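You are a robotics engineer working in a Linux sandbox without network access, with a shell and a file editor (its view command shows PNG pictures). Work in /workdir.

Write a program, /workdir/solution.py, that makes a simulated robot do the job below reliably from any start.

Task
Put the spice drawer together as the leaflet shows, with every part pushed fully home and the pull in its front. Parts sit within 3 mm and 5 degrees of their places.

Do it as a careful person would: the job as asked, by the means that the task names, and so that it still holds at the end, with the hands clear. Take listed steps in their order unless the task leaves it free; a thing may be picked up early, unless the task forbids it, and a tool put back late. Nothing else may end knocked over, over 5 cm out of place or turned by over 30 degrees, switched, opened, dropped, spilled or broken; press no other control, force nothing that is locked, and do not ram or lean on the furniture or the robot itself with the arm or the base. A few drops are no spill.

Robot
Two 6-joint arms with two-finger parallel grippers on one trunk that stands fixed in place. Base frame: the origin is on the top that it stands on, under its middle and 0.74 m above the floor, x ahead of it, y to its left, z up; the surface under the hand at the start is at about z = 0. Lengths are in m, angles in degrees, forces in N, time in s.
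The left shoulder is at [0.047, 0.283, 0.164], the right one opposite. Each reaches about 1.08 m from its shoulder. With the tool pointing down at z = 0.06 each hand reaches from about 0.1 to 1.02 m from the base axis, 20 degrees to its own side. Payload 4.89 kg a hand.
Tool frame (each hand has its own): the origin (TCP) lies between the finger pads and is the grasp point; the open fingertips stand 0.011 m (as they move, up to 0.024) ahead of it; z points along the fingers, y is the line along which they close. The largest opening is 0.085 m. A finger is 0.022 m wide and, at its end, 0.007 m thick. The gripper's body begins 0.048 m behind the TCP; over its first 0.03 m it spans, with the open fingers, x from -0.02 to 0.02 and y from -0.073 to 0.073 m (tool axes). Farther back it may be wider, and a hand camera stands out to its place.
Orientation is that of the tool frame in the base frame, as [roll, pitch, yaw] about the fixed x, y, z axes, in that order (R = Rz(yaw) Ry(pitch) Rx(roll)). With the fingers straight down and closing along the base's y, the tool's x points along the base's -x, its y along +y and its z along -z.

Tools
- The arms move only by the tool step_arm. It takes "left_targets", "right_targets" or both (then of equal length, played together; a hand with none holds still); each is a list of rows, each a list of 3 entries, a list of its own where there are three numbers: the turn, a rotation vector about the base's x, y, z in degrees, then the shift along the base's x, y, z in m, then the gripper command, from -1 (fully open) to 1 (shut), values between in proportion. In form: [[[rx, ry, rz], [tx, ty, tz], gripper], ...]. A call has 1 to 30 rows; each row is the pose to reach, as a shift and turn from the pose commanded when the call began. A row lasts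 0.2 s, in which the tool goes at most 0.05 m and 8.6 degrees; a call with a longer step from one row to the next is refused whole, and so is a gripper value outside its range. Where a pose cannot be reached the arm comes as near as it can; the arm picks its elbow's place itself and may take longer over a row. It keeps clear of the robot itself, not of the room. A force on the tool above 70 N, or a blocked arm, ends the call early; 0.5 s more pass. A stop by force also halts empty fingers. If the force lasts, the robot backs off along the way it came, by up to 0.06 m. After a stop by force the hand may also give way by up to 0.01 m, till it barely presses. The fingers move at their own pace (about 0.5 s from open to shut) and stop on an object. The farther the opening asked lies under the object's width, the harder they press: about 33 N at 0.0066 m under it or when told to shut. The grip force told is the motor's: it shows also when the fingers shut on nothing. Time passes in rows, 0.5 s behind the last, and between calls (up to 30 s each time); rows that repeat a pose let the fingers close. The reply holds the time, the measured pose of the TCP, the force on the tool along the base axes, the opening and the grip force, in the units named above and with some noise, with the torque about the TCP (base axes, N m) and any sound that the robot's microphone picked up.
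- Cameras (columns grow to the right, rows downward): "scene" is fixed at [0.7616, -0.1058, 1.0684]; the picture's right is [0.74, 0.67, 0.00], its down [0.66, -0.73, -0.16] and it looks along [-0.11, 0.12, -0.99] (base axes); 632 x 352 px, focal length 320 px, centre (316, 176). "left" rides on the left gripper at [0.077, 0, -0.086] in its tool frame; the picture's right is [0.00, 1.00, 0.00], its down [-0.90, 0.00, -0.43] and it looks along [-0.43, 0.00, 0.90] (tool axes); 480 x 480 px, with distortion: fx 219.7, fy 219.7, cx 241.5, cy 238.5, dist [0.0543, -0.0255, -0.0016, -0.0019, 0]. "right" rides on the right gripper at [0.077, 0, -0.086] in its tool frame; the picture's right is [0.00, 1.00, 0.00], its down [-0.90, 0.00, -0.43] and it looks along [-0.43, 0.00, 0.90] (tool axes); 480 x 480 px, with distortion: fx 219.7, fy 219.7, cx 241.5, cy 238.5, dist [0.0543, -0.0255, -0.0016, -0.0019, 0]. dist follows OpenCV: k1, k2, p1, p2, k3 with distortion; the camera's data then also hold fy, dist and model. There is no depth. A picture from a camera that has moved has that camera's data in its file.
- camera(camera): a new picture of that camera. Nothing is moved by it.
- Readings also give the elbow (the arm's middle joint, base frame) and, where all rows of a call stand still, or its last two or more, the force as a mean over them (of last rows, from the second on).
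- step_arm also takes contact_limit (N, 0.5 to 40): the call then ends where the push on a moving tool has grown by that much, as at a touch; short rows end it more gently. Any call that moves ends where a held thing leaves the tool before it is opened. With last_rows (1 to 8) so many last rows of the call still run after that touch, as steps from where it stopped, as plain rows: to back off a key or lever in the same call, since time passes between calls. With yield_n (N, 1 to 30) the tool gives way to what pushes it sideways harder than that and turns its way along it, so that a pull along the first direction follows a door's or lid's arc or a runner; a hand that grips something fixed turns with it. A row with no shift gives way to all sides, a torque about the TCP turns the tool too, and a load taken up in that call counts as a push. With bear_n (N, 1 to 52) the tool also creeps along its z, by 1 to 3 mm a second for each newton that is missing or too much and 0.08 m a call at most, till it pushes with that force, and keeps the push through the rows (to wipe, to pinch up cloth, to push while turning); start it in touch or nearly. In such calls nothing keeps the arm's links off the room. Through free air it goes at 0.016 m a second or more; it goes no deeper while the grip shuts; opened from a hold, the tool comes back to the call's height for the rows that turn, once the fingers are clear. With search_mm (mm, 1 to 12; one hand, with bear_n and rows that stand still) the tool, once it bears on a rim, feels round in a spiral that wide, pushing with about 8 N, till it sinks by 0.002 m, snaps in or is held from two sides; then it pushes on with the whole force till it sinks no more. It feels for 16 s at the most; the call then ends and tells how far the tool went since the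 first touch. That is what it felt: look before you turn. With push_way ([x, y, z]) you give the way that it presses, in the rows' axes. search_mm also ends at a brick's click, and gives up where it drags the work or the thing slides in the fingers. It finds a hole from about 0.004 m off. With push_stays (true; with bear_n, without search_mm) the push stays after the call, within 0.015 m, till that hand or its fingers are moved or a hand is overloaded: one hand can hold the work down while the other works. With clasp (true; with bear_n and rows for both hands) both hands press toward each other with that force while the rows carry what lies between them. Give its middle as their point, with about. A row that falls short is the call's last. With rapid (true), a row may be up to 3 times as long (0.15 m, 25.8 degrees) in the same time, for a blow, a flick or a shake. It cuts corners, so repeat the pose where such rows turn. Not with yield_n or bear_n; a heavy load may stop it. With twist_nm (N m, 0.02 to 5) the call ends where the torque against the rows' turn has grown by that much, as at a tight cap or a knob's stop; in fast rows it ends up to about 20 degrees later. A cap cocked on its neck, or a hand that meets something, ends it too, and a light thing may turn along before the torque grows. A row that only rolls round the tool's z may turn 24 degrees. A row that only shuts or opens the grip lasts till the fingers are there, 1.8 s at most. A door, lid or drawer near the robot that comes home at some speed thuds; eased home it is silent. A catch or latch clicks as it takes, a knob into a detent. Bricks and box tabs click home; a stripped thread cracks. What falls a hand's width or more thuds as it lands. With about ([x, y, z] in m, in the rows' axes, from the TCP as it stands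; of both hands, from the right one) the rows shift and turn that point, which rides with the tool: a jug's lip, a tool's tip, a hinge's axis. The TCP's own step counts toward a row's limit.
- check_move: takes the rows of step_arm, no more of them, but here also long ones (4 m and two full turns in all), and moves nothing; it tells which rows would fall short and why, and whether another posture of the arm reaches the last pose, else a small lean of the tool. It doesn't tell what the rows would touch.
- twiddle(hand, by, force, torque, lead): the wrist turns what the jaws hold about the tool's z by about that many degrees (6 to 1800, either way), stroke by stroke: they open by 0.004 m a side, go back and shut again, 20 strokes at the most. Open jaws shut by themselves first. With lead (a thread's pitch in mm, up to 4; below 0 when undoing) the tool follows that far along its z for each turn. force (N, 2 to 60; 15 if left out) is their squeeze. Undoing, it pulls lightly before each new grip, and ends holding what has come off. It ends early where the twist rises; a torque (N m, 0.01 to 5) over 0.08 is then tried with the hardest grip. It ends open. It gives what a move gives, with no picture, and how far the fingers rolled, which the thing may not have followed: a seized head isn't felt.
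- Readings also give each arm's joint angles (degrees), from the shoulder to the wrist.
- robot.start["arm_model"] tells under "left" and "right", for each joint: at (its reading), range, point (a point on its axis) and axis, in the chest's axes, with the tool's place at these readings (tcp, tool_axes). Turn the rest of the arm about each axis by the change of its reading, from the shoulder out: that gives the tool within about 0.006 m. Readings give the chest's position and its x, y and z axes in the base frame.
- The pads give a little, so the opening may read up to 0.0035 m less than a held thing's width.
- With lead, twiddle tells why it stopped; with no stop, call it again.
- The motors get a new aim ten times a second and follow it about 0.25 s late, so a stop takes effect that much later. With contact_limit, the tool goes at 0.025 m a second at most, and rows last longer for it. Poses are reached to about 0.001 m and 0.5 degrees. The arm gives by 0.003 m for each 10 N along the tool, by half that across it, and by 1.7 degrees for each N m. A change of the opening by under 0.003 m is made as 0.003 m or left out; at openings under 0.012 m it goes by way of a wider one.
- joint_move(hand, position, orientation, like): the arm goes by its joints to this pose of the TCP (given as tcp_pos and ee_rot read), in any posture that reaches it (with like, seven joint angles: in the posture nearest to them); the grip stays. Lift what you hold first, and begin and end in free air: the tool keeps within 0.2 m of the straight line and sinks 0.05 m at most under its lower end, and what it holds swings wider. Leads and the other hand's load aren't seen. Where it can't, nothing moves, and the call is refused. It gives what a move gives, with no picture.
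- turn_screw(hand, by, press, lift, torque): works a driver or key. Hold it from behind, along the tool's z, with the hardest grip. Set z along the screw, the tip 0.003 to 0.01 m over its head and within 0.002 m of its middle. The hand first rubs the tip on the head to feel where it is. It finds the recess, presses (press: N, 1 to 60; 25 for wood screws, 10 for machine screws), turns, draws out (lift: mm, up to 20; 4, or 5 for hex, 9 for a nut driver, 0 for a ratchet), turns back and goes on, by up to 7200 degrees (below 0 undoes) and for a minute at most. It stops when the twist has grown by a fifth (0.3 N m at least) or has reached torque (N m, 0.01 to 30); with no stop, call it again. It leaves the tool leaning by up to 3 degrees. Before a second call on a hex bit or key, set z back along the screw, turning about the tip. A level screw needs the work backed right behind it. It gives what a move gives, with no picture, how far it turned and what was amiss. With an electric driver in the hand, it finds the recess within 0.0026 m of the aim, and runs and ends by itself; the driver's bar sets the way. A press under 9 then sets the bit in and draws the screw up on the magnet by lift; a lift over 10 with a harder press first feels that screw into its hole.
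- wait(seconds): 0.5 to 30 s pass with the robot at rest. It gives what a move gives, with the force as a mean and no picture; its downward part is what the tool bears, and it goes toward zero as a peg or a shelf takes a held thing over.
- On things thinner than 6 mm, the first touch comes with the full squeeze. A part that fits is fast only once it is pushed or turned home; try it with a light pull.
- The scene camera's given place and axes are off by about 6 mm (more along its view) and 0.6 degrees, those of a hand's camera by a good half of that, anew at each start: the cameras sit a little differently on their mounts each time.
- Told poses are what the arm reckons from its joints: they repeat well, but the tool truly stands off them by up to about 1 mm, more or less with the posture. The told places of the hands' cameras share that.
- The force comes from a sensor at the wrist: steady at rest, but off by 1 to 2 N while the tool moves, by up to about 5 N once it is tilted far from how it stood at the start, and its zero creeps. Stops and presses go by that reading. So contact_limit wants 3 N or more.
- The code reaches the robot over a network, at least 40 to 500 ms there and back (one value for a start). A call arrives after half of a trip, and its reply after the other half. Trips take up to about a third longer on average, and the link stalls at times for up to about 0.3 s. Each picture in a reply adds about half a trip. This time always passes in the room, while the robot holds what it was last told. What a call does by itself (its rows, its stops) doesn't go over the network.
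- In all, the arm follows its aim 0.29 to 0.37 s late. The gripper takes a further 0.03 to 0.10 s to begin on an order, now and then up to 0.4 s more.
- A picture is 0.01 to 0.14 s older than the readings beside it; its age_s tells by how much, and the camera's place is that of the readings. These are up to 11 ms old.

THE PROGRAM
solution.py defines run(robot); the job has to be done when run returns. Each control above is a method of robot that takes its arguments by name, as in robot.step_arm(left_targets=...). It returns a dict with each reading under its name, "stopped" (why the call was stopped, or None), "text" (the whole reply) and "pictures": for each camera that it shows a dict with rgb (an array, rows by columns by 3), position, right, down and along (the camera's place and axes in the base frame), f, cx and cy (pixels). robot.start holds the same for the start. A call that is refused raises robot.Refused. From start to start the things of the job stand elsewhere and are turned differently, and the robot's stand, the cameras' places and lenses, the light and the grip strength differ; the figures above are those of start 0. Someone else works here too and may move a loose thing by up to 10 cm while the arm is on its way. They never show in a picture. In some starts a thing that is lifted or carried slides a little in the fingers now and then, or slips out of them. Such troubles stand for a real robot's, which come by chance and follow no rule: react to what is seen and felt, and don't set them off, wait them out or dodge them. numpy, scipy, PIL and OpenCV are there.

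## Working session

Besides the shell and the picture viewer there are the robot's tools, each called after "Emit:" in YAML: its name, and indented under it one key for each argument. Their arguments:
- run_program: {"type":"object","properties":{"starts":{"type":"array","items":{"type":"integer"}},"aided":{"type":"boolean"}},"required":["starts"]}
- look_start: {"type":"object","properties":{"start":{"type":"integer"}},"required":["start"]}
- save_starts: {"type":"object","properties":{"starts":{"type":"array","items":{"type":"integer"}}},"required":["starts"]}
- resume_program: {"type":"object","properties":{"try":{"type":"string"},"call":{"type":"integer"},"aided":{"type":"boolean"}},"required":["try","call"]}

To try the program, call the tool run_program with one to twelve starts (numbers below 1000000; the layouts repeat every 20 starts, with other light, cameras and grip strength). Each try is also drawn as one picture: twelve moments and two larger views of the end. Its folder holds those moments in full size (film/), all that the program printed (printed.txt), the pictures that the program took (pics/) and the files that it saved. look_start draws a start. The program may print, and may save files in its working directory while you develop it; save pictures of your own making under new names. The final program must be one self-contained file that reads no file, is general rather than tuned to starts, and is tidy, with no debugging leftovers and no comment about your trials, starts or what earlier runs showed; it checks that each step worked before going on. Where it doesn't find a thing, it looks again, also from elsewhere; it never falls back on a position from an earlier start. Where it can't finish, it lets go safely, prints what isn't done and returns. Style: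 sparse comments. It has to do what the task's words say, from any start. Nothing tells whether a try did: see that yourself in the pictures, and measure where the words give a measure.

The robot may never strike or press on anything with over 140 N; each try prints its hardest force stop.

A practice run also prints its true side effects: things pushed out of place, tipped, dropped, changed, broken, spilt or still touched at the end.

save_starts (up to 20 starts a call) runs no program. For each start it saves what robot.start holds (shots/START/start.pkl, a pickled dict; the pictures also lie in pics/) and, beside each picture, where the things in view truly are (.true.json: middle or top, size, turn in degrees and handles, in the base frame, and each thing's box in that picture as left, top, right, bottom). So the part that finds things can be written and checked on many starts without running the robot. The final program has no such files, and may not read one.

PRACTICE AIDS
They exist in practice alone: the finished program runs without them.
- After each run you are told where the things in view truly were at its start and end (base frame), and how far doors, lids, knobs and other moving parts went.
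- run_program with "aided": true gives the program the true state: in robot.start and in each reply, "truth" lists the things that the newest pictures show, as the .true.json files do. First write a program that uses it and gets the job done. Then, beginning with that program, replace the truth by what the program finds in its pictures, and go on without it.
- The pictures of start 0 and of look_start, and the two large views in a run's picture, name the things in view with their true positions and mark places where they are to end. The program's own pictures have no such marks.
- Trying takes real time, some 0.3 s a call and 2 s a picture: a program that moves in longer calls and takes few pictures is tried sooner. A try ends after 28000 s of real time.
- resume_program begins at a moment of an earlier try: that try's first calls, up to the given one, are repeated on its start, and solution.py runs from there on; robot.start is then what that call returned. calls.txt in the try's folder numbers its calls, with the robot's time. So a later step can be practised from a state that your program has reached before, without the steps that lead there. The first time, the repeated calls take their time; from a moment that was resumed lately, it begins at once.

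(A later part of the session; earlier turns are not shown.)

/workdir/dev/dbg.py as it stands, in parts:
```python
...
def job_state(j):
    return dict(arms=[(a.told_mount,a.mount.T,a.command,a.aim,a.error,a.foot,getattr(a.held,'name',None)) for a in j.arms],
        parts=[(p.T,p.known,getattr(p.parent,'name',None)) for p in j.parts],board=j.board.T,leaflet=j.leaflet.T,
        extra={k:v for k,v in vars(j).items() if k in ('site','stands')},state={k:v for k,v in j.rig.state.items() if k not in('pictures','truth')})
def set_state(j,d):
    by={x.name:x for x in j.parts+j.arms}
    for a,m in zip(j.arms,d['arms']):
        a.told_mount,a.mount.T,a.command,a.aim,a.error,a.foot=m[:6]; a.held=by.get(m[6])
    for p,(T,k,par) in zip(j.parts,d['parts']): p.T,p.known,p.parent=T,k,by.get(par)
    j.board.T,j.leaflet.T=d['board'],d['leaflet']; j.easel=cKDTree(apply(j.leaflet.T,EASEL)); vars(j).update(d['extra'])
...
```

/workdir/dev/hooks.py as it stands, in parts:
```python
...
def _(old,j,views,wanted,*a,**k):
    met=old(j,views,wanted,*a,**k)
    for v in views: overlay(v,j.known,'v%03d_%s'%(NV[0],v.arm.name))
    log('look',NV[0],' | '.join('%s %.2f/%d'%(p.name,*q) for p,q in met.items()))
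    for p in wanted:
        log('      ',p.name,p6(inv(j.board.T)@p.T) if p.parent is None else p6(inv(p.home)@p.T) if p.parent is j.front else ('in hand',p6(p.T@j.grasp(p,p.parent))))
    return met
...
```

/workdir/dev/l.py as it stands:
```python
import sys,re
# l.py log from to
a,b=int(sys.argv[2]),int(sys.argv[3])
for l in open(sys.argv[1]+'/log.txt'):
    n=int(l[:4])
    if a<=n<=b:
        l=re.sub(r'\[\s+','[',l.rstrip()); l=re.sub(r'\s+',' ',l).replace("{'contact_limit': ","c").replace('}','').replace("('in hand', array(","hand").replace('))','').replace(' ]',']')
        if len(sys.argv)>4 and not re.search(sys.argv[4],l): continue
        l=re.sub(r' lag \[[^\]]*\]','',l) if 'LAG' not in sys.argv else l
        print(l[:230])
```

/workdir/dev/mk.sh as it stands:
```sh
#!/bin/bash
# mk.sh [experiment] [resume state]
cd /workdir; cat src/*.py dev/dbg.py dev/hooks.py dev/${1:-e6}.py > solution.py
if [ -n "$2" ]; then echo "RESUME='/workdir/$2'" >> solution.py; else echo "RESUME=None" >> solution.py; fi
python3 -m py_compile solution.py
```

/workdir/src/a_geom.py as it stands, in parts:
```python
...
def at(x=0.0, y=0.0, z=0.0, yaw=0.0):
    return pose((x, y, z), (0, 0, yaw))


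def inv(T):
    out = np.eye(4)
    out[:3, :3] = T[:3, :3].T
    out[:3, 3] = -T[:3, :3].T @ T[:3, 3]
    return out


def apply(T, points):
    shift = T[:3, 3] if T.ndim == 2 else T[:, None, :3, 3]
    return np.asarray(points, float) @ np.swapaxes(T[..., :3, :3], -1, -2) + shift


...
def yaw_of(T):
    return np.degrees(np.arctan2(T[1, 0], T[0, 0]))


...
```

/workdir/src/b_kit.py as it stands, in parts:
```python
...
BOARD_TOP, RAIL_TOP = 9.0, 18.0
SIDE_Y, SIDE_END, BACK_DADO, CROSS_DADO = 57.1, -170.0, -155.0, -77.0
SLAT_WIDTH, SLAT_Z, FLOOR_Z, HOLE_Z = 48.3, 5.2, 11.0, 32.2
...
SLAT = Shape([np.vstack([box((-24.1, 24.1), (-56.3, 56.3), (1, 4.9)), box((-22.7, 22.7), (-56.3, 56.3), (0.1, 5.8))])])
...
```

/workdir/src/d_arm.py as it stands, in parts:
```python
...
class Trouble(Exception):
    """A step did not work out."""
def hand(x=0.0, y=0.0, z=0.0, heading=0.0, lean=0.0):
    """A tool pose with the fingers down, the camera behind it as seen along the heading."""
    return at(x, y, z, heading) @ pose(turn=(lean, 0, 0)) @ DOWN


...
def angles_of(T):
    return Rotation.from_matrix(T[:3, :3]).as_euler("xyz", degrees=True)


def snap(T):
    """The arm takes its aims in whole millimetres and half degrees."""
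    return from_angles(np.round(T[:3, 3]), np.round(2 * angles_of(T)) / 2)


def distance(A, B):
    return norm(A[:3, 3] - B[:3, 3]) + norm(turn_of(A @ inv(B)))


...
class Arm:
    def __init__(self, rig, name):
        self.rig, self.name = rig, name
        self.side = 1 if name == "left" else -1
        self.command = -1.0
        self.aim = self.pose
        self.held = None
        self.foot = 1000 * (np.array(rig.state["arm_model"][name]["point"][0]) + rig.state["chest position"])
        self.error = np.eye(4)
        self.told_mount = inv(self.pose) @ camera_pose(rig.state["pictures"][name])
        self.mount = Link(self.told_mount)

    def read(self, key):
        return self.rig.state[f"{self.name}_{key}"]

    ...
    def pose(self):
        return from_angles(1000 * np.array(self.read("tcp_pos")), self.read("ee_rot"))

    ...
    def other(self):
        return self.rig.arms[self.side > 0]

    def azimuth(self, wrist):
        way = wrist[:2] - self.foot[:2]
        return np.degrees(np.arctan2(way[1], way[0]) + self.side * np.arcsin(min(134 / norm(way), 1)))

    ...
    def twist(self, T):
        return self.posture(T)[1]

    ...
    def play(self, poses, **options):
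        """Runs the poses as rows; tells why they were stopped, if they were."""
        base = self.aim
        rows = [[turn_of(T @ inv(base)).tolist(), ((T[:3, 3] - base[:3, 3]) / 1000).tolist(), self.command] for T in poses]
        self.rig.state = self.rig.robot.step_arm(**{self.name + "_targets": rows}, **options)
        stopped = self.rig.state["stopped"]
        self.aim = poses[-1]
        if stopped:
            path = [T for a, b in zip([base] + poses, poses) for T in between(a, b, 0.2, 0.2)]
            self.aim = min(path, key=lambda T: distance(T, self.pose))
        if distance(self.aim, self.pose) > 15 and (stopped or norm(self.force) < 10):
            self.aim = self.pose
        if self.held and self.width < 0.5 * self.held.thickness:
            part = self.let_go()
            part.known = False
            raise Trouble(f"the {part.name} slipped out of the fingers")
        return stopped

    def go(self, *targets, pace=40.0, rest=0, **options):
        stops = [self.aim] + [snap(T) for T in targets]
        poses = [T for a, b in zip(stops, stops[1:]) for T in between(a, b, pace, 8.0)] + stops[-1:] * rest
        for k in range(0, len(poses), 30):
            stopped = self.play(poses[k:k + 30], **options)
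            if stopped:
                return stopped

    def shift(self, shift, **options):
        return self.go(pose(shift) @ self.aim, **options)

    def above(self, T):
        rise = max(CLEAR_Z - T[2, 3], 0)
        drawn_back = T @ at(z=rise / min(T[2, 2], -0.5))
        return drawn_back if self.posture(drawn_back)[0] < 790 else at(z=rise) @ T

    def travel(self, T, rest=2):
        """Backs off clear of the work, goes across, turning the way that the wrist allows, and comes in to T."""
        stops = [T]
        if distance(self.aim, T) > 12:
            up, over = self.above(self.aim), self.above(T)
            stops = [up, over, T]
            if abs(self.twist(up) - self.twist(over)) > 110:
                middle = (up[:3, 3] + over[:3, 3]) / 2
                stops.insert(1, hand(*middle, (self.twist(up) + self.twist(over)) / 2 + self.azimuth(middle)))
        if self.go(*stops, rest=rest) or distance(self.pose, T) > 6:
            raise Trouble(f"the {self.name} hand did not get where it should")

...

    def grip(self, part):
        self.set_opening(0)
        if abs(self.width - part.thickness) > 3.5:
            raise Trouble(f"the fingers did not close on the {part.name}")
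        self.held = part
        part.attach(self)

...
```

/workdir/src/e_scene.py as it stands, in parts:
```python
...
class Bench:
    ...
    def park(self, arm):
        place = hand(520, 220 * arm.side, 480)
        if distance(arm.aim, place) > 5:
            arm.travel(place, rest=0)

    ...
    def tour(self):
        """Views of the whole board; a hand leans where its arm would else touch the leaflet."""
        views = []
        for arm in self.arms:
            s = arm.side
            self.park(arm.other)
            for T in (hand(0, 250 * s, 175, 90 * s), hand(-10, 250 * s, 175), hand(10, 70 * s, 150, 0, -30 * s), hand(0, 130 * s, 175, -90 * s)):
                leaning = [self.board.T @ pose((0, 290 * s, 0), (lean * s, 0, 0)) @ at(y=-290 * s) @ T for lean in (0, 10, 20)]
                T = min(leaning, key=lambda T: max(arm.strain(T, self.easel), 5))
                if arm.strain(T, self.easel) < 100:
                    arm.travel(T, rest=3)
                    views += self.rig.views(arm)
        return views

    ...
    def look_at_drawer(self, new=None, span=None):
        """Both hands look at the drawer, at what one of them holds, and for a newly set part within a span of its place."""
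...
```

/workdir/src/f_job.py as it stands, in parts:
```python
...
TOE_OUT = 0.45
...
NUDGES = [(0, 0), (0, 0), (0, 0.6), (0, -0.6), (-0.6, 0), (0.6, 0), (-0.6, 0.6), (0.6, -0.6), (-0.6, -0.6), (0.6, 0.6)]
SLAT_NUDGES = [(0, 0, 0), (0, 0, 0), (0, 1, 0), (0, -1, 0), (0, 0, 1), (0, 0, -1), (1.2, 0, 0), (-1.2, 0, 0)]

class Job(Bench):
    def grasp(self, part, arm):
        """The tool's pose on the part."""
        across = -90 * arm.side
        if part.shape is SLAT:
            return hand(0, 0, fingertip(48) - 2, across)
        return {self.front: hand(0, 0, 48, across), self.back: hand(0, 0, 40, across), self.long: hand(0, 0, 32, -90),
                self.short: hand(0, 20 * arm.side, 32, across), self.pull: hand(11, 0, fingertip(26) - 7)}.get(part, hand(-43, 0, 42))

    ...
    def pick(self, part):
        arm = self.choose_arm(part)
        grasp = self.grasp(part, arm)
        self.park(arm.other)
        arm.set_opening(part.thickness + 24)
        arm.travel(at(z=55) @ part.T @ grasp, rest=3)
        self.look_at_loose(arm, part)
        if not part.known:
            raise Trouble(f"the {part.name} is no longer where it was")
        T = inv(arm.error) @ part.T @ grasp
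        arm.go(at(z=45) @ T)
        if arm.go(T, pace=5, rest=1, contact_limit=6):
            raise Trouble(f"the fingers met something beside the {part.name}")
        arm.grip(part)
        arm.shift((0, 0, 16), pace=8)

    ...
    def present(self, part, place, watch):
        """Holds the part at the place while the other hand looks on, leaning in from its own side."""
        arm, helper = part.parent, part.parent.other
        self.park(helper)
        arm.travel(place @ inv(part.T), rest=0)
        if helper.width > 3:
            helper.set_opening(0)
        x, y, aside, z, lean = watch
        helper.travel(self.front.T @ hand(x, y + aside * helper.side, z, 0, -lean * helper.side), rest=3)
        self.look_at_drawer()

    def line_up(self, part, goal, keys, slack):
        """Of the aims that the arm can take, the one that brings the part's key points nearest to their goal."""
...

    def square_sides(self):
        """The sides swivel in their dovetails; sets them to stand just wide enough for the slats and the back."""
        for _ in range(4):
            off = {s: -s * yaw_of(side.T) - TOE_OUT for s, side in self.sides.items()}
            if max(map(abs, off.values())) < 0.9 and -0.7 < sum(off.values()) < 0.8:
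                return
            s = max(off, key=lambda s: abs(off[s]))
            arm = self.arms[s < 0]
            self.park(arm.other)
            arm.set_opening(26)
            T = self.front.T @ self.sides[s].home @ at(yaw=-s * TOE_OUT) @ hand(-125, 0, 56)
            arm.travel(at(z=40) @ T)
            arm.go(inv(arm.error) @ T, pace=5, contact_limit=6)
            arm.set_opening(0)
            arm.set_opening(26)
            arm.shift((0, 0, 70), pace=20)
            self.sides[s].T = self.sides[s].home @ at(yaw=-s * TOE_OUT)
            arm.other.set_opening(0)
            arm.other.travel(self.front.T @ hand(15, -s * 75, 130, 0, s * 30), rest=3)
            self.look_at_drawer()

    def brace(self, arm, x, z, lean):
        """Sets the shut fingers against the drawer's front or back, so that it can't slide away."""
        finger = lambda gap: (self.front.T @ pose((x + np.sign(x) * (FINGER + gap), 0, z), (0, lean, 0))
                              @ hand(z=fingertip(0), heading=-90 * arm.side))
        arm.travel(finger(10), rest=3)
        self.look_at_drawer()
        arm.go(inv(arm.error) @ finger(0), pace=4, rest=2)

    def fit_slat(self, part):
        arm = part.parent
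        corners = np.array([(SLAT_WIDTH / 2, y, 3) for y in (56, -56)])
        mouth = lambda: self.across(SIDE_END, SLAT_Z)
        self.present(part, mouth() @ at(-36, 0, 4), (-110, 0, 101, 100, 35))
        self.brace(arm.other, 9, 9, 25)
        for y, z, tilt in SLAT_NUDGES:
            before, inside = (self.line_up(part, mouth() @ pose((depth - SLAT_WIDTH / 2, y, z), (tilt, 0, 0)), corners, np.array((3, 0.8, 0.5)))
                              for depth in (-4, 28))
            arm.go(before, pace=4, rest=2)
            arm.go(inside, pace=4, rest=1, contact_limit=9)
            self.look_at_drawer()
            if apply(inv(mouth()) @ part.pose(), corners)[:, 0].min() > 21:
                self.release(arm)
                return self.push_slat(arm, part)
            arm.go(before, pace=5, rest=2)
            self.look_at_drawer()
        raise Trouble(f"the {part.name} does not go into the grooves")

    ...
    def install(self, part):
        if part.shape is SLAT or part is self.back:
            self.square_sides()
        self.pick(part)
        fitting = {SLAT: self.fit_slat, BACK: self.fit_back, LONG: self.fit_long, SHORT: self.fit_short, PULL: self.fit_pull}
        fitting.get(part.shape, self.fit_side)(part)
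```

```bash
cd /workdir && python3 - <<'E'
p='src/b_kit.py'; s=open(p).read()
s=s.replace("= 57.1, -170.0","= 57.25, -170.0")
open(p,'w').write(s)
p='src/d_arm.py'; s=open(p).read()
s=s.replace("""        self.held = None
        self.foot""","""        self.adrift = False
        self.held = None
        self.foot""")
s=s.replace("""        self.error = np.eye(4)
""","""        self.error = np.eye(4)
        self.centre = 0.0
""")
s=s.replace("""            self.aim = min(path, key=lambda T: distance(T, self.pose))
""","""            self.aim = min(path, key=lambda T: distance(T, self.pose))
            self.other.aim = self.other.pose
            self.adrift = self.other.adrift = True
""")
a=s.index("    def travel("); b=s.index("    def grip(")
s=s[:a]+'''    def reset_aim(self):
        """After a stop the robot's aim is only roughly known; a move by the joints sets it anew."""
        T = snap(self.pose)
        self.rig.state = self.rig.robot.joint_move(hand=self.name, position=(T[:3, 3] / 1000).tolist(),
                                                   orientation=angles_of(T).tolist(), like=self.read("joint angles"))
        self.aim, self.adrift = T, False

    def travel(self, T, opening=None, rest=3):
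        """Backs off clear of the work, goes across, turning the way that the wrist allows, and comes in to T."""
        up, over = self.above(self.aim), self.above(T)
        stops = [up, over, T] if distance(self.aim, T) > 12 else [T]
        if abs(self.twist(up) - self.twist(over)) > 110:
            middle = (up[:3, 3] + over[:3, 3]) / 2
            stops.insert(1, hand(*middle, (self.twist(up) + self.twist(over)) / 2 + self.azimuth(middle)))
        if self.adrift or opening is not None and self.aim[2, 3] < 90:
            self.go(up)
            stops = stops if stops[0] is up else [over, T]
        if self.adrift:
            self.reset_aim()
        if opening is not None:
            self.command = 1 - 2 * opening / 85
        if self.go(*stops, rest=rest) or distance(self.pose, T) > 6:
            raise Trouble(f"the {self.name} hand did not get where it should")

    def set_opening(self, width):
        self.command = 1 - 2 * width / 85
        self.play([self.aim])

'''+s[b:]
open(p,'w').write(s)
p='src/f_job.py'; s=open(p).read()
s=s.replace("""        arm.set_opening(part.thickness + 24)
        arm.travel(at(z=55) @ part.T @ grasp, rest=3)
""","""        arm.travel(at(z=55) @ part.T @ grasp, part.thickness + 24)
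""")
s=s.replace("T = inv(arm.error) @ part.T @ grasp\n","T = inv(arm.error) @ part.T @ grasp @ at(y=-arm.centre)\n")
s=s.replace("""        if helper.width > 3:
            helper.set_opening(0)
""","")
s=s.replace("""-lean * helper.side), rest=3)
        self.look_at_drawer()
""","""-lean * helper.side), 0)
        self.look_at_drawer()
        arm.centre = (part.T @ self.grasp(part, arm))[1, 3]
""")
s=s.replace("arm.travel(finger(10), rest=3)","arm.travel(finger(10), 0)")
a=s.index("    def square_sides"); b=s.index("    def brace")
s=s[:a]+'''    def square_sides(self, least):
        """The sides swivel in their dovetails; sees that together they stand out by at least that angle, and not much more."""
        for _ in range(3):
            out = {s: -s * yaw_of(side.T) for s, side in self.sides.items()}
            if least < sum(out.values()) < 1.8 and max(map(abs, out.values())) < 1.6:
                return
            s = max(out, key=lambda s: abs(out[s] - TOE_OUT))
            arm, side = self.arms[s < 0], self.sides[s]
            side_T = side.home @ at(yaw=-s * TOE_OUT)
            T = self.front.T @ side_T @ hand(-140, 0, 62) @ at(y=-arm.centre)
            self.park(arm.other)
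            arm.travel(at(z=40) @ T, 26)
            arm.go(inv(arm.error) @ T, pace=5, contact_limit=6)
            arm.set_opening(0)
            arm.set_opening(26)
            arm.shift((0, 0, 70), pace=20)
            side.T = side_T
            arm.other.travel(self.front.T @ hand(15, -s * 75, 130, 0, s * 30), 0)
            self.look_at_drawer()

'''+s[b:]
s=s.replace("""            self.square_sides()
""","""            self.square_sides(-0.4 if part.shape is SLAT else -0.2)
""")
a=s.index("        for y, z, tilt in SLAT_NUDGES"); b=s.index("            self.look_at_drawer()\n            if apply(inv(mouth())")
s=s[:a]+'''        for z, tilt in SLAT_NUDGES:
            # One corner goes in first and is set against its groove's bottom, which leaves the other all the play.
            before, *way = (self.line_up(part, mouth() @ pose((depth - SLAT_WIDTH / 2, y, z), (tilt, 0, yaw)), corners, np.array((3, 0.8, 0.5)))
                            for depth, y, yaw in ((-7, -0.5, -3.5), (0.5, -0.5, -3.5), (0.5, 3, -3.5), (5, 1.5, 0), (9, 0, 0), (28, 0, 0)))
            arm.go(before, pace=4, rest=2)
            arm.go(*way, pace=2.5, rest=1, contact_limit=9)
'''+s[b:]
s=s.replace("SLAT_NUDGES = [(0, 0, 0), (0, 0, 0), (0, 1, 0), (0, -1, 0), (0, 0, 1), (0, 0, -1), (1.2, 0, 0), (-1.2, 0, 0)]","SLAT_NUDGES = [(0, 0), (0, 0), (1, 0), (-1, 0), (0, 1), (0, -1)]")
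open(p,'w').write(s)
p='dev/dbg.py'; s=open(p).read()
s=s.replace("extra={k:v for k,v in vars(j).items() if k in ('site','stands')}","more=[(a.adrift,a.centre) for a in j.arms],extra={k:v for k,v in vars(j).items() if k in ('site','stands')}")
s=s.replace("    for p,(T,k,par) in","    for a,m in zip(j.arms,d.get('more',[])): a.adrift,a.centre=m\n    for p,(T,k,par) in")
open(p,'w').write(s)
p='dev/hooks.py'; s=open(p).read()
s=s.replace("    met=old(j,views,wanted,*a,**k)\n","    met=old(j,views,wanted,*a,**k)\n    if a and a[0][0]==6: return met\n")
open(p,'w').write(s)
E
python3 - <<'E'
import numpy as np
# where the leading corners are, for the corner-first entry
for depth,y,yaw in ((-7,-.5,-3.5),(0.5,-.5,-3.5),(0.5,3,-3.5),(5,1.5,0)):
    c,s=np.cos(np.radians(yaw)),np.sin(np.radians(yaw))
    print([(round(depth-24.15+24.15*c-k*s,1),round(y+24.15*s+k*c,1)) for k in (56.5,-56.5)])
E
```

```text
[(np.float64(-3.6), np.float64(54.4)), (np.float64(-10.5), np.float64(-58.4))]
[(np.float64(3.9), np.float64(54.4)), (np.float64(-3.0), np.float64(-58.4))]
[(np.float64(3.9), np.float64(57.9)), (np.float64(-3.0), np.float64(-54.9))]
[(np.float64(5.0), np.float64(58.0)), (np.float64(5.0), np.float64(-55.0))]
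```

```bash
cd /workdir && sed -i 's/arm.travel(T, rest=3)/arm.travel(T)/' src/e_scene.py && dev/mk.sh e6
```

```text
(no output)
```

Emit:
run_program:
  starts: [4]
  aided: true

```text
start 4: the program crashed; ended at 141 s after 61 calls; force stops 0; side effects: drawer left is still touched; picture: runs/019_start4/film.png
truly, at the start (base frame, m): left drawer side middle [0.521, -0.215, 0.035], turned 90.0 degrees; right drawer side middle [0.521, 0.105, 0.035], turned 90.0 degrees; cedar bottom slat middle [0.455, -0.355, 0.021], turned 93.0 degrees; cedar bottom slat middle [0.54, -0.355, 0.021], turned 88.0 degrees; cedar bottom slat middle [0.625, -0.355, 0.021], turned 92.0 degrees; ash drawer back middle [0.44, 0.235, 0.035], turned 90.0 degrees; long cherry divider middle [0.5, 0.245, 0.027], turned 90.0 degrees; short cherry divider middle [0.56, 0.235, 0.027], turned 90.0 degrees; turned beech pull middle [0.649, 0.201, 0.022], turned 90.0 degrees; walnut drawer front middle [0.614, -0.055, 0.038], turned 90.0 degrees; spice drawer kit board middle [0.55, -0.055, 0.011], turned 90.0 degrees
truly, at the end (base frame, m): left drawer side middle [0.524, -0.112, 0.092], turned 90.0 degrees; right drawer side middle [0.524, 0.002, 0.085], turned 90.0 degrees; cedar bottom slat middle [0.455, -0.355, 0.021], turned 93.0 degrees; cedar bottom slat middle [0.54, -0.355, 0.021], turned 88.0 degrees; cedar bottom slat middle [0.625, -0.355, 0.021], turned 92.0 degrees; ash drawer back middle [0.44, 0.235, 0.035], turned 90.0 degrees; walnut drawer front middle [0.612, -0.055, 0.091], turned 90.0 degrees; spice drawer kit board middle [0.55, -0.055, 0.011], turned 90.0 degrees; spice drawer leaflet middle [0.204, 0.025, 0.133], turned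 93.0 degrees
  61   140 TROUBLE the drawer is not as it was
Traceback (most recent call last):
  File "solution.py", line 1186, in run
    if p.parent is not j.front: j.install(p)
                                ~~~~~~~~~^^^
  File "solution.py", line 1127, in <lambda>
    old=getattr(cls,name); setattr(cls,name,lambda self,*a,**k:f(old,self,*a,**k))
                                                               ~^^^^^^^^^^^^^^^^^
  File "solution.py", line 1162, in _
    save(j,'s%03d'%CALLS[0]); log('INSTALL',part.name); old(j,part)
                                                        ~~~^^^^^^^^
  File "solution.py", line 1081, in install
    fitting.get(part.shape, self.fit_side)(part)
    ~~~~~~~~~~~~~~~~~~~~~~~~~~~~~~~~~~~~~~^^^^^^
  File "solution.py", line 993, in fit_side
    self.lower(part, lambda: self.front.T @ part.home @ at(-0.4, 0, 0, -s * TOE_OUT), [(0, 0, 5.4)], (0.5, 0.3, 9), [52.6],
    ~~~~~~~~~~^^^^^^^^^^^^^^^^^^^^^^^^^^^^^^^^^^^^^^^^^^^^^^^^^^^^^^^^^^^^^^^^^^^^^^^^^^^^^^^^^^^^^^^^^^^^^^^^^^^^^^^^^^^^^
  File "solution.py", line 982, in lower
    self.look_at_drawer()
    ~~~~~~~~~~~~~~~~~~~^^
  File "solution.py", line 879, in look_at_drawer
    raise Trouble("the drawer is not as it was")
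<run_path>.Trouble: the drawer is not as it was
```

```bash
cd /workdir && ls && wc -l src/*.py dev/*.py && python3 dev/l.py runs/019_start4 45 62
```

```text
__pycache__
dev
pics
runs
shots
solution.py
src
start0
v
   132 src/a_geom.py
    49 src/b_kit.py
   216 src/c1_vision.py
   159 src/c2_search.py
   204 src/d_arm.py
   122 src/e_scene.py
   199 src/f_job.py
    28 dev/dbg.py
   102 dev/dims.py
    11 dev/e1.py
    43 dev/e2.py
    47 dev/e3.py
    19 dev/e4.py
   160 dev/e5.py
    17 dev/e6.py
     9 dev/e7.py
    60 dev/hooks.py
    10 dev/l.py
    42 dev/lib.py
    15 dev/mont.py
     7 dev/o1.py
    15 dev/off.py
    37 dev/ortho.py
    13 dev/survey_only.py
     7 dev/t_board.py
    23 dev/t_cal.py
    27 dev/t_cal2.py
    24 dev/t_flip.py
    13 dev/t_flip2.py
    18 dev/t_held.py
     7 dev/t_leaf.py
    11 dev/t_leaf2.py
    12 dev/t_leaf3.py
    15 dev/t_pads.py
     6 dev/t_post.py
    20 dev/t_res.py
     7 dev/t_s2.py
    15 dev/t_s3.py
    19 dev/t_sidey.py
    21 dev/t_survey.py
  1961 total
 45 109 r 2 at [562.3 -214.8 65.7] F [0.8 -1. 0.8] M [0.17 0.1 0.] w 10.0 part [-4.42 -101.06 15.76 0.1 0.07 0.14]
 46 112 r 7 at [566. -114.3 118.] F [0.5 -0.4 1.5] M [0.06 0.03 0.01] w 10.0 part [-0.9 -0.61 68.18 0.1 0.07 0.14]
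 47 116 l 17 at [651.2 -40.9 117.2] F [1.2 -1.1 0.4] M [0.14 0.2 -0.13] w 0.0
 49 116 look 13 front 0.90/433 | right side 0.87/603 | left side 0.89/333
 49 116 front [64.37 -0.18 9.02 0.01 -0.08 -0.13]
 49 116 right side [-0.01 -0.25 0.08 0.02 0.1 -0.09]
 49 116 left side hand[-0.35, -0.6 , -0.66, 0.61, 0.06, 0.13]
 50 120 r 7 at [566.4 -112.3 104.] F [-0.1 -0.6 0.8] M [0.1 -0.03 0.02] w 10.0 part [-0.13 -0.3 54.63 0.03 -0.26 0.29]
 51 122 r 5 c5 at [566.5 -112.2 98.6] F [0.6 -0.5 0.8] M [0.02 0.03 0.] w 10.0 part [-0.03 -0.21 49.23 0.03 -0.26 0.29]
 52 126 r 15 c5 at [566.3 -111.9 53.] F [0.1 0.3 1.4] M [-0.09 -0.08 0.01] w 10.0 part [-0.29 -0.03 3.63 -0.07 -0.26 0.29]
 53 129 r 9 at [566. -112. 106.6] F [0.5 -1.1 0.3] M [0.18 0.04 0.01] w 10.0 part [-0.6 -0. 57.16 0.03 -0.16 0.29]
 55 129 look 14 front 0.89/397 | right side 0.88/631 | left side 0.89/339
 55 129 front [63.55 0. 9.03 -0.03 -0.04 -0.24]
 55 129 right side [-0.37 -0.2 0.08 0.1 0.06 0.14]
 55 129 left side hand[-0.23, -0.62, -0.6 , 0.88, -0.04, 0.19]
 56 132 r 4 at [565.4 -110.8 104.3] F [0.2 -0.8 0.8] M [0.11 0.01 0.03] w 10.0 part [-0.17 0.1 54.87 -0.13 -0.45 -0.13]
 57 134 r 5 c5 at [565.3 -110.8 98.7] F [0.9 -0.7 1.2] M [0.04 0.09 0.01] w 10.0 part [-0.27 0.1 49.27 -0.13 -0.45 -0.13]
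 58 138 r 15 c5 at [565.6 -111.2 53.1] F [0.1 -0.2 1.] M [-0.01 -0.04 0.04] w 10.0 part [0.04 -0.26 3.67 -0.13 -0.45 -0.13]
 59 140 r 9 at [565.2 -111.2 106.5] F [-0.1 -0.1 -1.5] M [-0.11 -0.01 -0.01] w 10.0 part [-0.44 -0.45 56.99 -0.33 -0.35 -0.13]
 61 140 look 15 front 0.21/415 | right side 0.24/642 | left side 0.82/337
 61 140 front [74.87 0.76 9.09 -0.1 -0.13 -0.25]
 61 140 right side [-0.39 0.56 -0.01 -0.19 -0.07 1.33]
 61 140 left side hand[0.51, -0.52, -0.21, 0.83, -0.11, 0.14]
 61 140 TROUBLE the drawer is not as it was
```

```bash
cd /workdir && cat src/a_geom.py src/b_kit.py src/d_arm.py
```

```text
"""Assembles the spice drawer kit with two arms. Lengths are in mm, angles in degrees, forces in N."""
from functools import cached_property
from itertools import product

import cv2
import numpy as np
from scipy.spatial import ConvexHull, cKDTree
from scipy.spatial.transform import Rotation


# ---------------------------------------------------------------- poses

def pose(shift=(0, 0, 0), turn=(0, 0, 0)):
    """A pose from a shift and a rotation vector, or a stack of poses from arrays of them."""
    R = Rotation.from_rotvec(np.radians(turn)).as_matrix()
    T = np.tile(np.eye(4), R.shape[:-2] + (1, 1))
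    T[..., :3, :3], T[..., :3, 3] = R, shift
    return T


def at(x=0.0, y=0.0, z=0.0, yaw=0.0):
    return pose((x, y, z), (0, 0, yaw))


def inv(T):
    out = np.eye(4)
    out[:3, :3] = T[:3, :3].T
    out[:3, 3] = -T[:3, :3].T @ T[:3, 3]
    return out


def apply(T, points):
    shift = T[:3, 3] if T.ndim == 2 else T[:, None, :3, 3]
    return np.asarray(points, float) @ np.swapaxes(T[..., :3, :3], -1, -2) + shift


def turn_of(T):
    return Rotation.from_matrix(T[:3, :3]).as_rotvec(degrees=True)


def yaw_of(T):
    return np.degrees(np.arctan2(T[1, 0], T[0, 0]))


def wrap(angle):
    return (angle + 180) % 360 - 180


def norm(v):
    return np.linalg.norm(v, axis=-1)


# ---------------------------------------------------------------- shapes

def box(x, y, z):
    return np.array([(a, b, c) for a in x for b in y for c in z], float)


def upright(outline, z):
    return np.array([(a, b, c) for a, b in outline for c in z], float)


def lathe(profile, sides=24):
    angles = np.arange(sides) * 2 * np.pi / sides
    return np.array([(x, r * np.cos(a), r * np.sin(a)) for x, r in profile for a in angles])


def hull_planes(points):
    hull = ConvexHull(points)
    _, first, face = np.unique(np.round(hull.equations, 4) + 0.0, axis=0, return_index=True, return_inverse=True)
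    return hull, hull.equations[first], face.ravel()


class Shape:
    """A union of convex solids, with points sampled along its outer edges."""

    def __init__(self, solids, spacing=2.0):
        self.solids = solids
        self.corners = np.vstack(solids)
        self.low, self.high = self.corners.min(0), self.corners.max(0)
        self.middle = (self.low + self.high) / 2
        hulls = [hull_planes(s) for s in solids]
        self.planes = [h[1] for h in hulls]
        points, ways, faces = [], [], []
        for k, (hull, planes, face) in enumerate(hulls):
            for i, triangle in enumerate(hull.simplices):
                for corner, j in enumerate(hull.neighbors[i]):
                    if face[i] >= face[j]:
                        continue
                    a, b = solids[k][np.delete(triangle, corner)]
                    n = max(1, round(norm(b - a) / spacing))
                    t = (np.arange(n) + 0.5) / n
                    p = a + t[:, None] * (b - a)
                    free = np.ones(n, bool)
                    for m, other in enumerate(self.planes):
                        if m != k:
                            free &= (p @ other[:, :3].T + other[:, 3]).max(1) > 0.02
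                    points += list(p[free])
                    ways += [(b - a) / norm(b - a)] * free.sum()
                    faces += [(planes[face[i], :3], planes[face[j], :3])] * free.sum()
        self.points, self.ways, self.faces = np.array(points), np.array(ways), np.array(faces)
        self.sharp = (self.faces[:, 0] * self.faces[:, 1]).sum(1) < 0.5

    def holds(self, points, depth=0.0):
        return np.any([(points @ planes[:, :3].T + planes[:, 3]).max(1) < -depth for planes in self.planes], axis=0)

    def resting(self, turn):
        """The pose, turned so, that rests on z = 0 with its middle over the origin."""
        T = pose(turn=turn)
        T[:3, 3] = -np.r_[apply(T, self.middle)[:2], apply(T, self.corners)[:, 2].min()]
        return T

    def outline(self, T):
        """Edge samples that bound the shape at this pose as seen from above, their directions, and their height."""
        up = self.faces @ T[2, :3] > 0.05
        i = np.nonzero((up[:, 0] != up[:, 1]) & ~self.hides(1e5 * T[2, :3], self.points))[0]
        points = apply(T, self.points[i])
        height = np.median(points[:, 2])
        level = np.abs(points[:, 2] - height) < 6
        return points[level], self.ways[i[level]] @ T[:3, :3].T, height

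    def hides(self, eye, points, margin=0.0):
        """Which of the points are hidden from the eye; both are in the shape's frame."""
        hidden = np.zeros(len(points), bool)
        for planes in self.planes:
            start = points @ planes[:, :3].T + planes[:, 3] + 0.03 - margin
            rate = (eye - points) @ planes[:, :3].T
            t = -start / np.where(np.abs(rate) < 1e-9, 1e-9, rate)
            enter = np.where(rate < 0, t, 0).max(1)
            leave = np.where(rate > -1e-9, t, 1).min(1)
            hidden |= (enter < leave) & (leave < 1)
        return hidden


# ---------------------------------------------------------------- the kit

# Parts stand on z = 0 of their own frames, a side with its dovetail at the origin.
# The drawer's frame is that of its front, with x pointing out of the drawer.
BOARD_TOP, RAIL_TOP = 9.0, 18.0
SIDE_Y, SIDE_END, BACK_DADO, CROSS_DADO = 57.25, -170.0, -155.0, -77.0
SLAT_WIDTH, SLAT_Z, FLOOR_Z, HOLE_Z = 48.3, 5.2, 11.0, 32.2


def front_solids():
    solids = [box((-0.7, 9), (-70, 70), (0, 58)), box((-5.1, -0.7), (-3.4, 3.4), (0, 58)),
              box((-9, -5.1), (-3.4, 3.4), (0, 10.5))]
    for s in (1, -1):
        inner = [(-9, s * (SIDE_Y - 3.4)), (-0.7, s * (SIDE_Y - 5.05))]
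        outer = [(-9, s * (SIDE_Y + 3.4)), (-0.7, s * (SIDE_Y + 5.05))]
        solids += [upright(inner + [(-9, s * 3.4), (-0.7, s * 3.4)], (0, 58)),
                   upright(outer + [(-9, s * 70), (-0.7, s * 70)], (0, 58)), upright(inner + outer, (0, 5))]
    return solids


def side_solids(s):
    solids = [box((SIDE_END, -4.4), (0, 5), (0, 52)), upright([(-4.4, -3), (-4.4, 3), (4, 4.6), (4, -4.6)], (5.4, 52))]
    rear = [((SIDE_END, BACK_DADO - 5.4), -5), ((BACK_DADO - 5.4, BACK_DADO + 5.4), -1)]
    upper = [((BACK_DADO + 5.4, CROSS_DADO - 3.4), -5), ((CROSS_DADO - 3.4, CROSS_DADO + 3.4), -2), ((CROSS_DADO + 3.4, -4.4), -5)]
    solids += [box(x, (y, 0), (11.6, 52)) for x, y in rear + upper]
    solids += [box(x, (y, 0), (0, 5)) for x, y in rear + [((BACK_DADO + 5.4, -4.4), -5)]]
    return [p * (1, s, 1) for p in solids]


def notched_solids(half_thick, half_length, height, middle_x, middle_z):
    x = (-half_thick, half_thick)
    return [box(x, (-half_length, -3.45), (0, height)), box(x, (3.45, half_length), (0, height)),
            box(middle_x, (-3.45, 3.45), middle_z)]


BOARD = Shape([box((-170, 170), (-430, 430), (0, BOARD_TOP))], spacing=5.0)
LEAFLET = Shape([np.array([(x, y, z) for x, z in ((96, 2), (-44, 264), (-45, 263)) for y in (-210, 210)], float)], spacing=8.0)
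EASEL = np.array([(foot + (-45 - foot) * z / 264, y, z)
                  for foot, y, z in product((96, -96), np.linspace(-210, 210, 29), np.linspace(0, 264, 20))])
FRONT = Shape(front_solids())
SIDES = {s: Shape(side_solids(s)) for s in (1, -1)}
BACK = Shape(notched_solids(4.9, 55.7, 51.6, (-4.9, 1), (0, 51.6)))
LONG = Shape(notched_solids(2.9, 76, 35.7, (-2.9, 2.9), (0, 18)))
SHORT = Shape(notched_solids(2.9, 54.6, 35.7, (-2.9, 2.9), (18, 35.7)))
SLAT = Shape([np.vstack([box((-24.1, 24.1), (-56.3, 56.3), (1, 4.9)), box((-22.7, 22.7), (-56.3, 56.3), (0.1, 5.8))])])
PULL = Shape([lathe([(-19, 4.2), (-18, 5), (-7, 5)]), lathe([(-7, 8.5), (-5, 8.5), (-1, 5.6)]), lathe([(-1, 5.6), (3, 6.6)]),
              lathe([(3, 6.6), (6.8, 13), (15.2, 13), (19, 9.3)])], spacing=1.0)


# ---------------------------------------------------------------- arms

DOWN = pose(turn=(0, 180, 0))
CLEAR_Z = 150.0


class Trouble(Exception):
    """A step did not work out."""


def hand(x=0.0, y=0.0, z=0.0, heading=0.0, lean=0.0):
    """A tool pose with the fingers down, the camera behind it as seen along the heading."""
    return at(x, y, z, heading) @ pose(turn=(lean, 0, 0)) @ DOWN


def from_angles(position, angles):
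    T = pose(position)
    T[:3, :3] = Rotation.from_euler("xyz", angles, degrees=True).as_matrix()
    return T


def angles_of(T):
    return Rotation.from_matrix(T[:3, :3]).as_euler("xyz", degrees=True)


def snap(T):
    """The arm takes its aims in whole millimetres and half degrees."""
    return from_angles(np.round(T[:3, 3]), np.round(2 * angles_of(T)) / 2)


def distance(A, B):
    return norm(A[:3, 3] - B[:3, 3]) + norm(turn_of(A @ inv(B)))


def between(A, B, pace, swing):
    shift, turn = B[:3, 3] - A[:3, 3], turn_of(B @ inv(A))
    n = max(1, int(np.ceil(max(norm(shift) / pace, norm(turn) / swing) - 1e-6)))
    shares = np.arange(1, n + 1)[:, None] / n
    return list(pose(A[:3, 3] + shares * shift, shares * turn) @ pose(turn=turn_of(A)))


class Arm:
    def __init__(self, rig, name):
        self.rig, self.name = rig, name
        self.side = 1 if name == "left" else -1
        self.command = -1.0
        self.aim = self.pose
        self.adrift = False
        self.held = None
        self.foot = 1000 * (np.array(rig.state["arm_model"][name]["point"][0]) + rig.state["chest position"])
        self.error = np.eye(4)
        self.centre = 0.0
        self.told_mount = inv(self.pose) @ camera_pose(rig.state["pictures"][name])
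        self.mount = Link(self.told_mount)

    def read(self, key):
        return self.rig.state[f"{self.name}_{key}"]

    @property
    def pose(self):
        return from_angles(1000 * np.array(self.read("tcp_pos")), self.read("ee_rot"))

    @property
    def width(self):
        return 1000 * self.read("gripper_width")

    @property
    def force(self):
        return np.array(self.read("contact_force"))

    @property
    def torque(self):
        return np.array(self.read("wrist_torque"))

    @property
    def other(self):
        return self.rig.arms[self.side > 0]

    def azimuth(self, wrist):
        way = wrist[:2] - self.foot[:2]
        return np.degrees(np.arctan2(way[1], way[0]) + self.side * np.arcsin(min(134 / norm(way), 1)))

    def posture(self, T):
        """At this tool pose: how far the arm is stretched, how far its last joint is turned, and its links as capsules."""
        wrist = apply(T, (0, 0, -242))
        ahead, across, up = at(yaw=self.azimuth(wrist))[:3, :3].T
        out, back = self.side * across, np.cross(across, T[:3, 2])
        back /= norm(back)
        shoulder, knuckle = self.foot - 138 * out, wrist + 100 * back
        stretch = norm(knuckle - shoulder)
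        lift = np.arctan2((knuckle - shoulder) @ ahead, knuckle[2] - shoulder[2])
        lift -= np.arccos(np.clip((425 ** 2 + stretch ** 2 - 392 ** 2) / (2 * 425 * stretch), -1, 1))
        elbow = shoulder + 425 * (np.sin(lift) * ahead + np.cos(lift) * up)
        links = [(shoulder + 100 * out, shoulder - 20 * out, 60), (shoulder, elbow, 50), (elbow + 131 * out, knuckle + 127 * out, 40),
                 (knuckle + 140 * out, knuckle, 40), (knuckle, wrist, 40), (wrist, apply(T, (0, 0, -70)), 45),
                 (*apply(T, [(0, 0, -110), (75, 0, -110)]), 30)]
        return stretch, np.degrees(np.arctan2(back @ T[:3, 1], back @ T[:3, 0])), links

    def twist(self, T):
        return self.posture(T)[1]

    def strain(self, T, obstacle):
        """How deep the arm would reach into the obstacle's points at this pose; very large if it can't take the pose."""
        stretch, twist, links = self.posture(T)
        if not 170 < stretch < 805 or abs(twist) > 168:
            return 500.0
        return max(0.0, *(radius - obstacle.query(np.linspace(a, b, 20))[0].min() for a, b, radius in links))

    def play(self, poses, **options):
        """Runs the poses as rows; tells why they were stopped, if they were."""
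        base = self.aim
        rows = [[turn_of(T @ inv(base)).tolist(), ((T[:3, 3] - base[:3, 3]) / 1000).tolist(), self.command] for T in poses]
        self.rig.state = self.rig.robot.step_arm(**{self.name + "_targets": rows}, **options)
        stopped = self.rig.state["stopped"]
        self.aim = poses[-1]
        if stopped:
            path = [T for a, b in zip([base] + poses, poses) for T in between(a, b, 0.2, 0.2)]
            self.aim = min(path, key=lambda T: distance(T, self.pose))
            self.other.aim = self.other.pose
            self.adrift = self.other.adrift = True
        if distance(self.aim, self.pose) > 15 and (stopped or norm(self.force) < 10):
            self.aim = self.pose
        if self.held and self.width < 0.5 * self.held.thickness:
            part = self.let_go()
            part.known = False
            raise Trouble(f"the {part.name} slipped out of the fingers")
        return stopped

    def go(self, *targets, pace=40.0, rest=0, **options):
        stops = [self.aim] + [snap(T) for T in targets]
        poses = [T for a, b in zip(stops, stops[1:]) for T in between(a, b, pace, 8.0)] + stops[-1:] * rest
        for k in range(0, len(poses), 30):
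            stopped = self.play(poses[k:k + 30], **options)
            if stopped:
                return stopped

    def shift(self, shift, **options):
        return self.go(pose(shift) @ self.aim, **options)

    def above(self, T):
        rise = max(CLEAR_Z - T[2, 3], 0)
        drawn_back = T @ at(z=rise / min(T[2, 2], -0.5))
        return drawn_back if self.posture(drawn_back)[0] < 790 else at(z=rise) @ T

    def reset_aim(self):
        """After a stop the robot's aim is only roughly known; a move by the joints sets it anew."""
        T = snap(self.pose)
        self.rig.state = self.rig.robot.joint_move(hand=self.name, position=(T[:3, 3] / 1000).tolist(),
                                                   orientation=angles_of(T).tolist(), like=self.read("joint angles"))
        self.aim, self.adrift = T, False

    def travel(self, T, opening=None, rest=3):
        """Backs off clear of the work, goes across, turning the way that the wrist allows, and comes in to T."""
        up, over = self.above(self.aim), self.above(T)
        stops = [up, over, T] if distance(self.aim, T) > 12 else [T]
        if abs(self.twist(up) - self.twist(over)) > 110:
            middle = (up[:3, 3] + over[:3, 3]) / 2
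            stops.insert(1, hand(*middle, (self.twist(up) + self.twist(over)) / 2 + self.azimuth(middle)))
        if self.adrift or opening is not None and self.aim[2, 3] < 90:
            self.go(up)
            stops = stops if stops[0] is up else [over, T]
        if self.adrift:
            self.reset_aim()
        if opening is not None:
            self.command = 1 - 2 * opening / 85
        if self.go(*stops, rest=rest) or distance(self.pose, T) > 6:
            raise Trouble(f"the {self.name} hand did not get where it should")

    def set_opening(self, width):
        self.command = 1 - 2 * width / 85
        self.play([self.aim])

    def grip(self, part):
        self.set_opening(0)
        if abs(self.width - part.thickness) > 3.5:
            raise Trouble(f"the fingers did not close on the {part.name}")
        self.held = part
        part.attach(self)

    def let_go(self):
        part, self.held = self.held, None
        part.attach(None)
        return part


class Rig:
    def __init__(self, robot):
        self.robot, self.state = robot, robot.start
        self.arms = [Arm(self, "left"), Arm(self, "right")]

    def views(self, *cameras, pictures=None):
        """Views from the given hands' cameras; None stands for the scene camera."""
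        tools = {arm: Link(arm.pose) for arm in self.arms}
        hands = {arm: hand_shape(arm.width) for arm in self.arms}
        views = []
        for arm in cameras:
            name = arm.name if arm else "scene"
            picture = (pictures or self.robot.camera(camera=name)["pictures"])[name]
            if arm:
                tools[arm].T = camera_pose(picture) @ inv(arm.told_mount)
            views.append(View(picture, arm, tools, hands))
        return views
```

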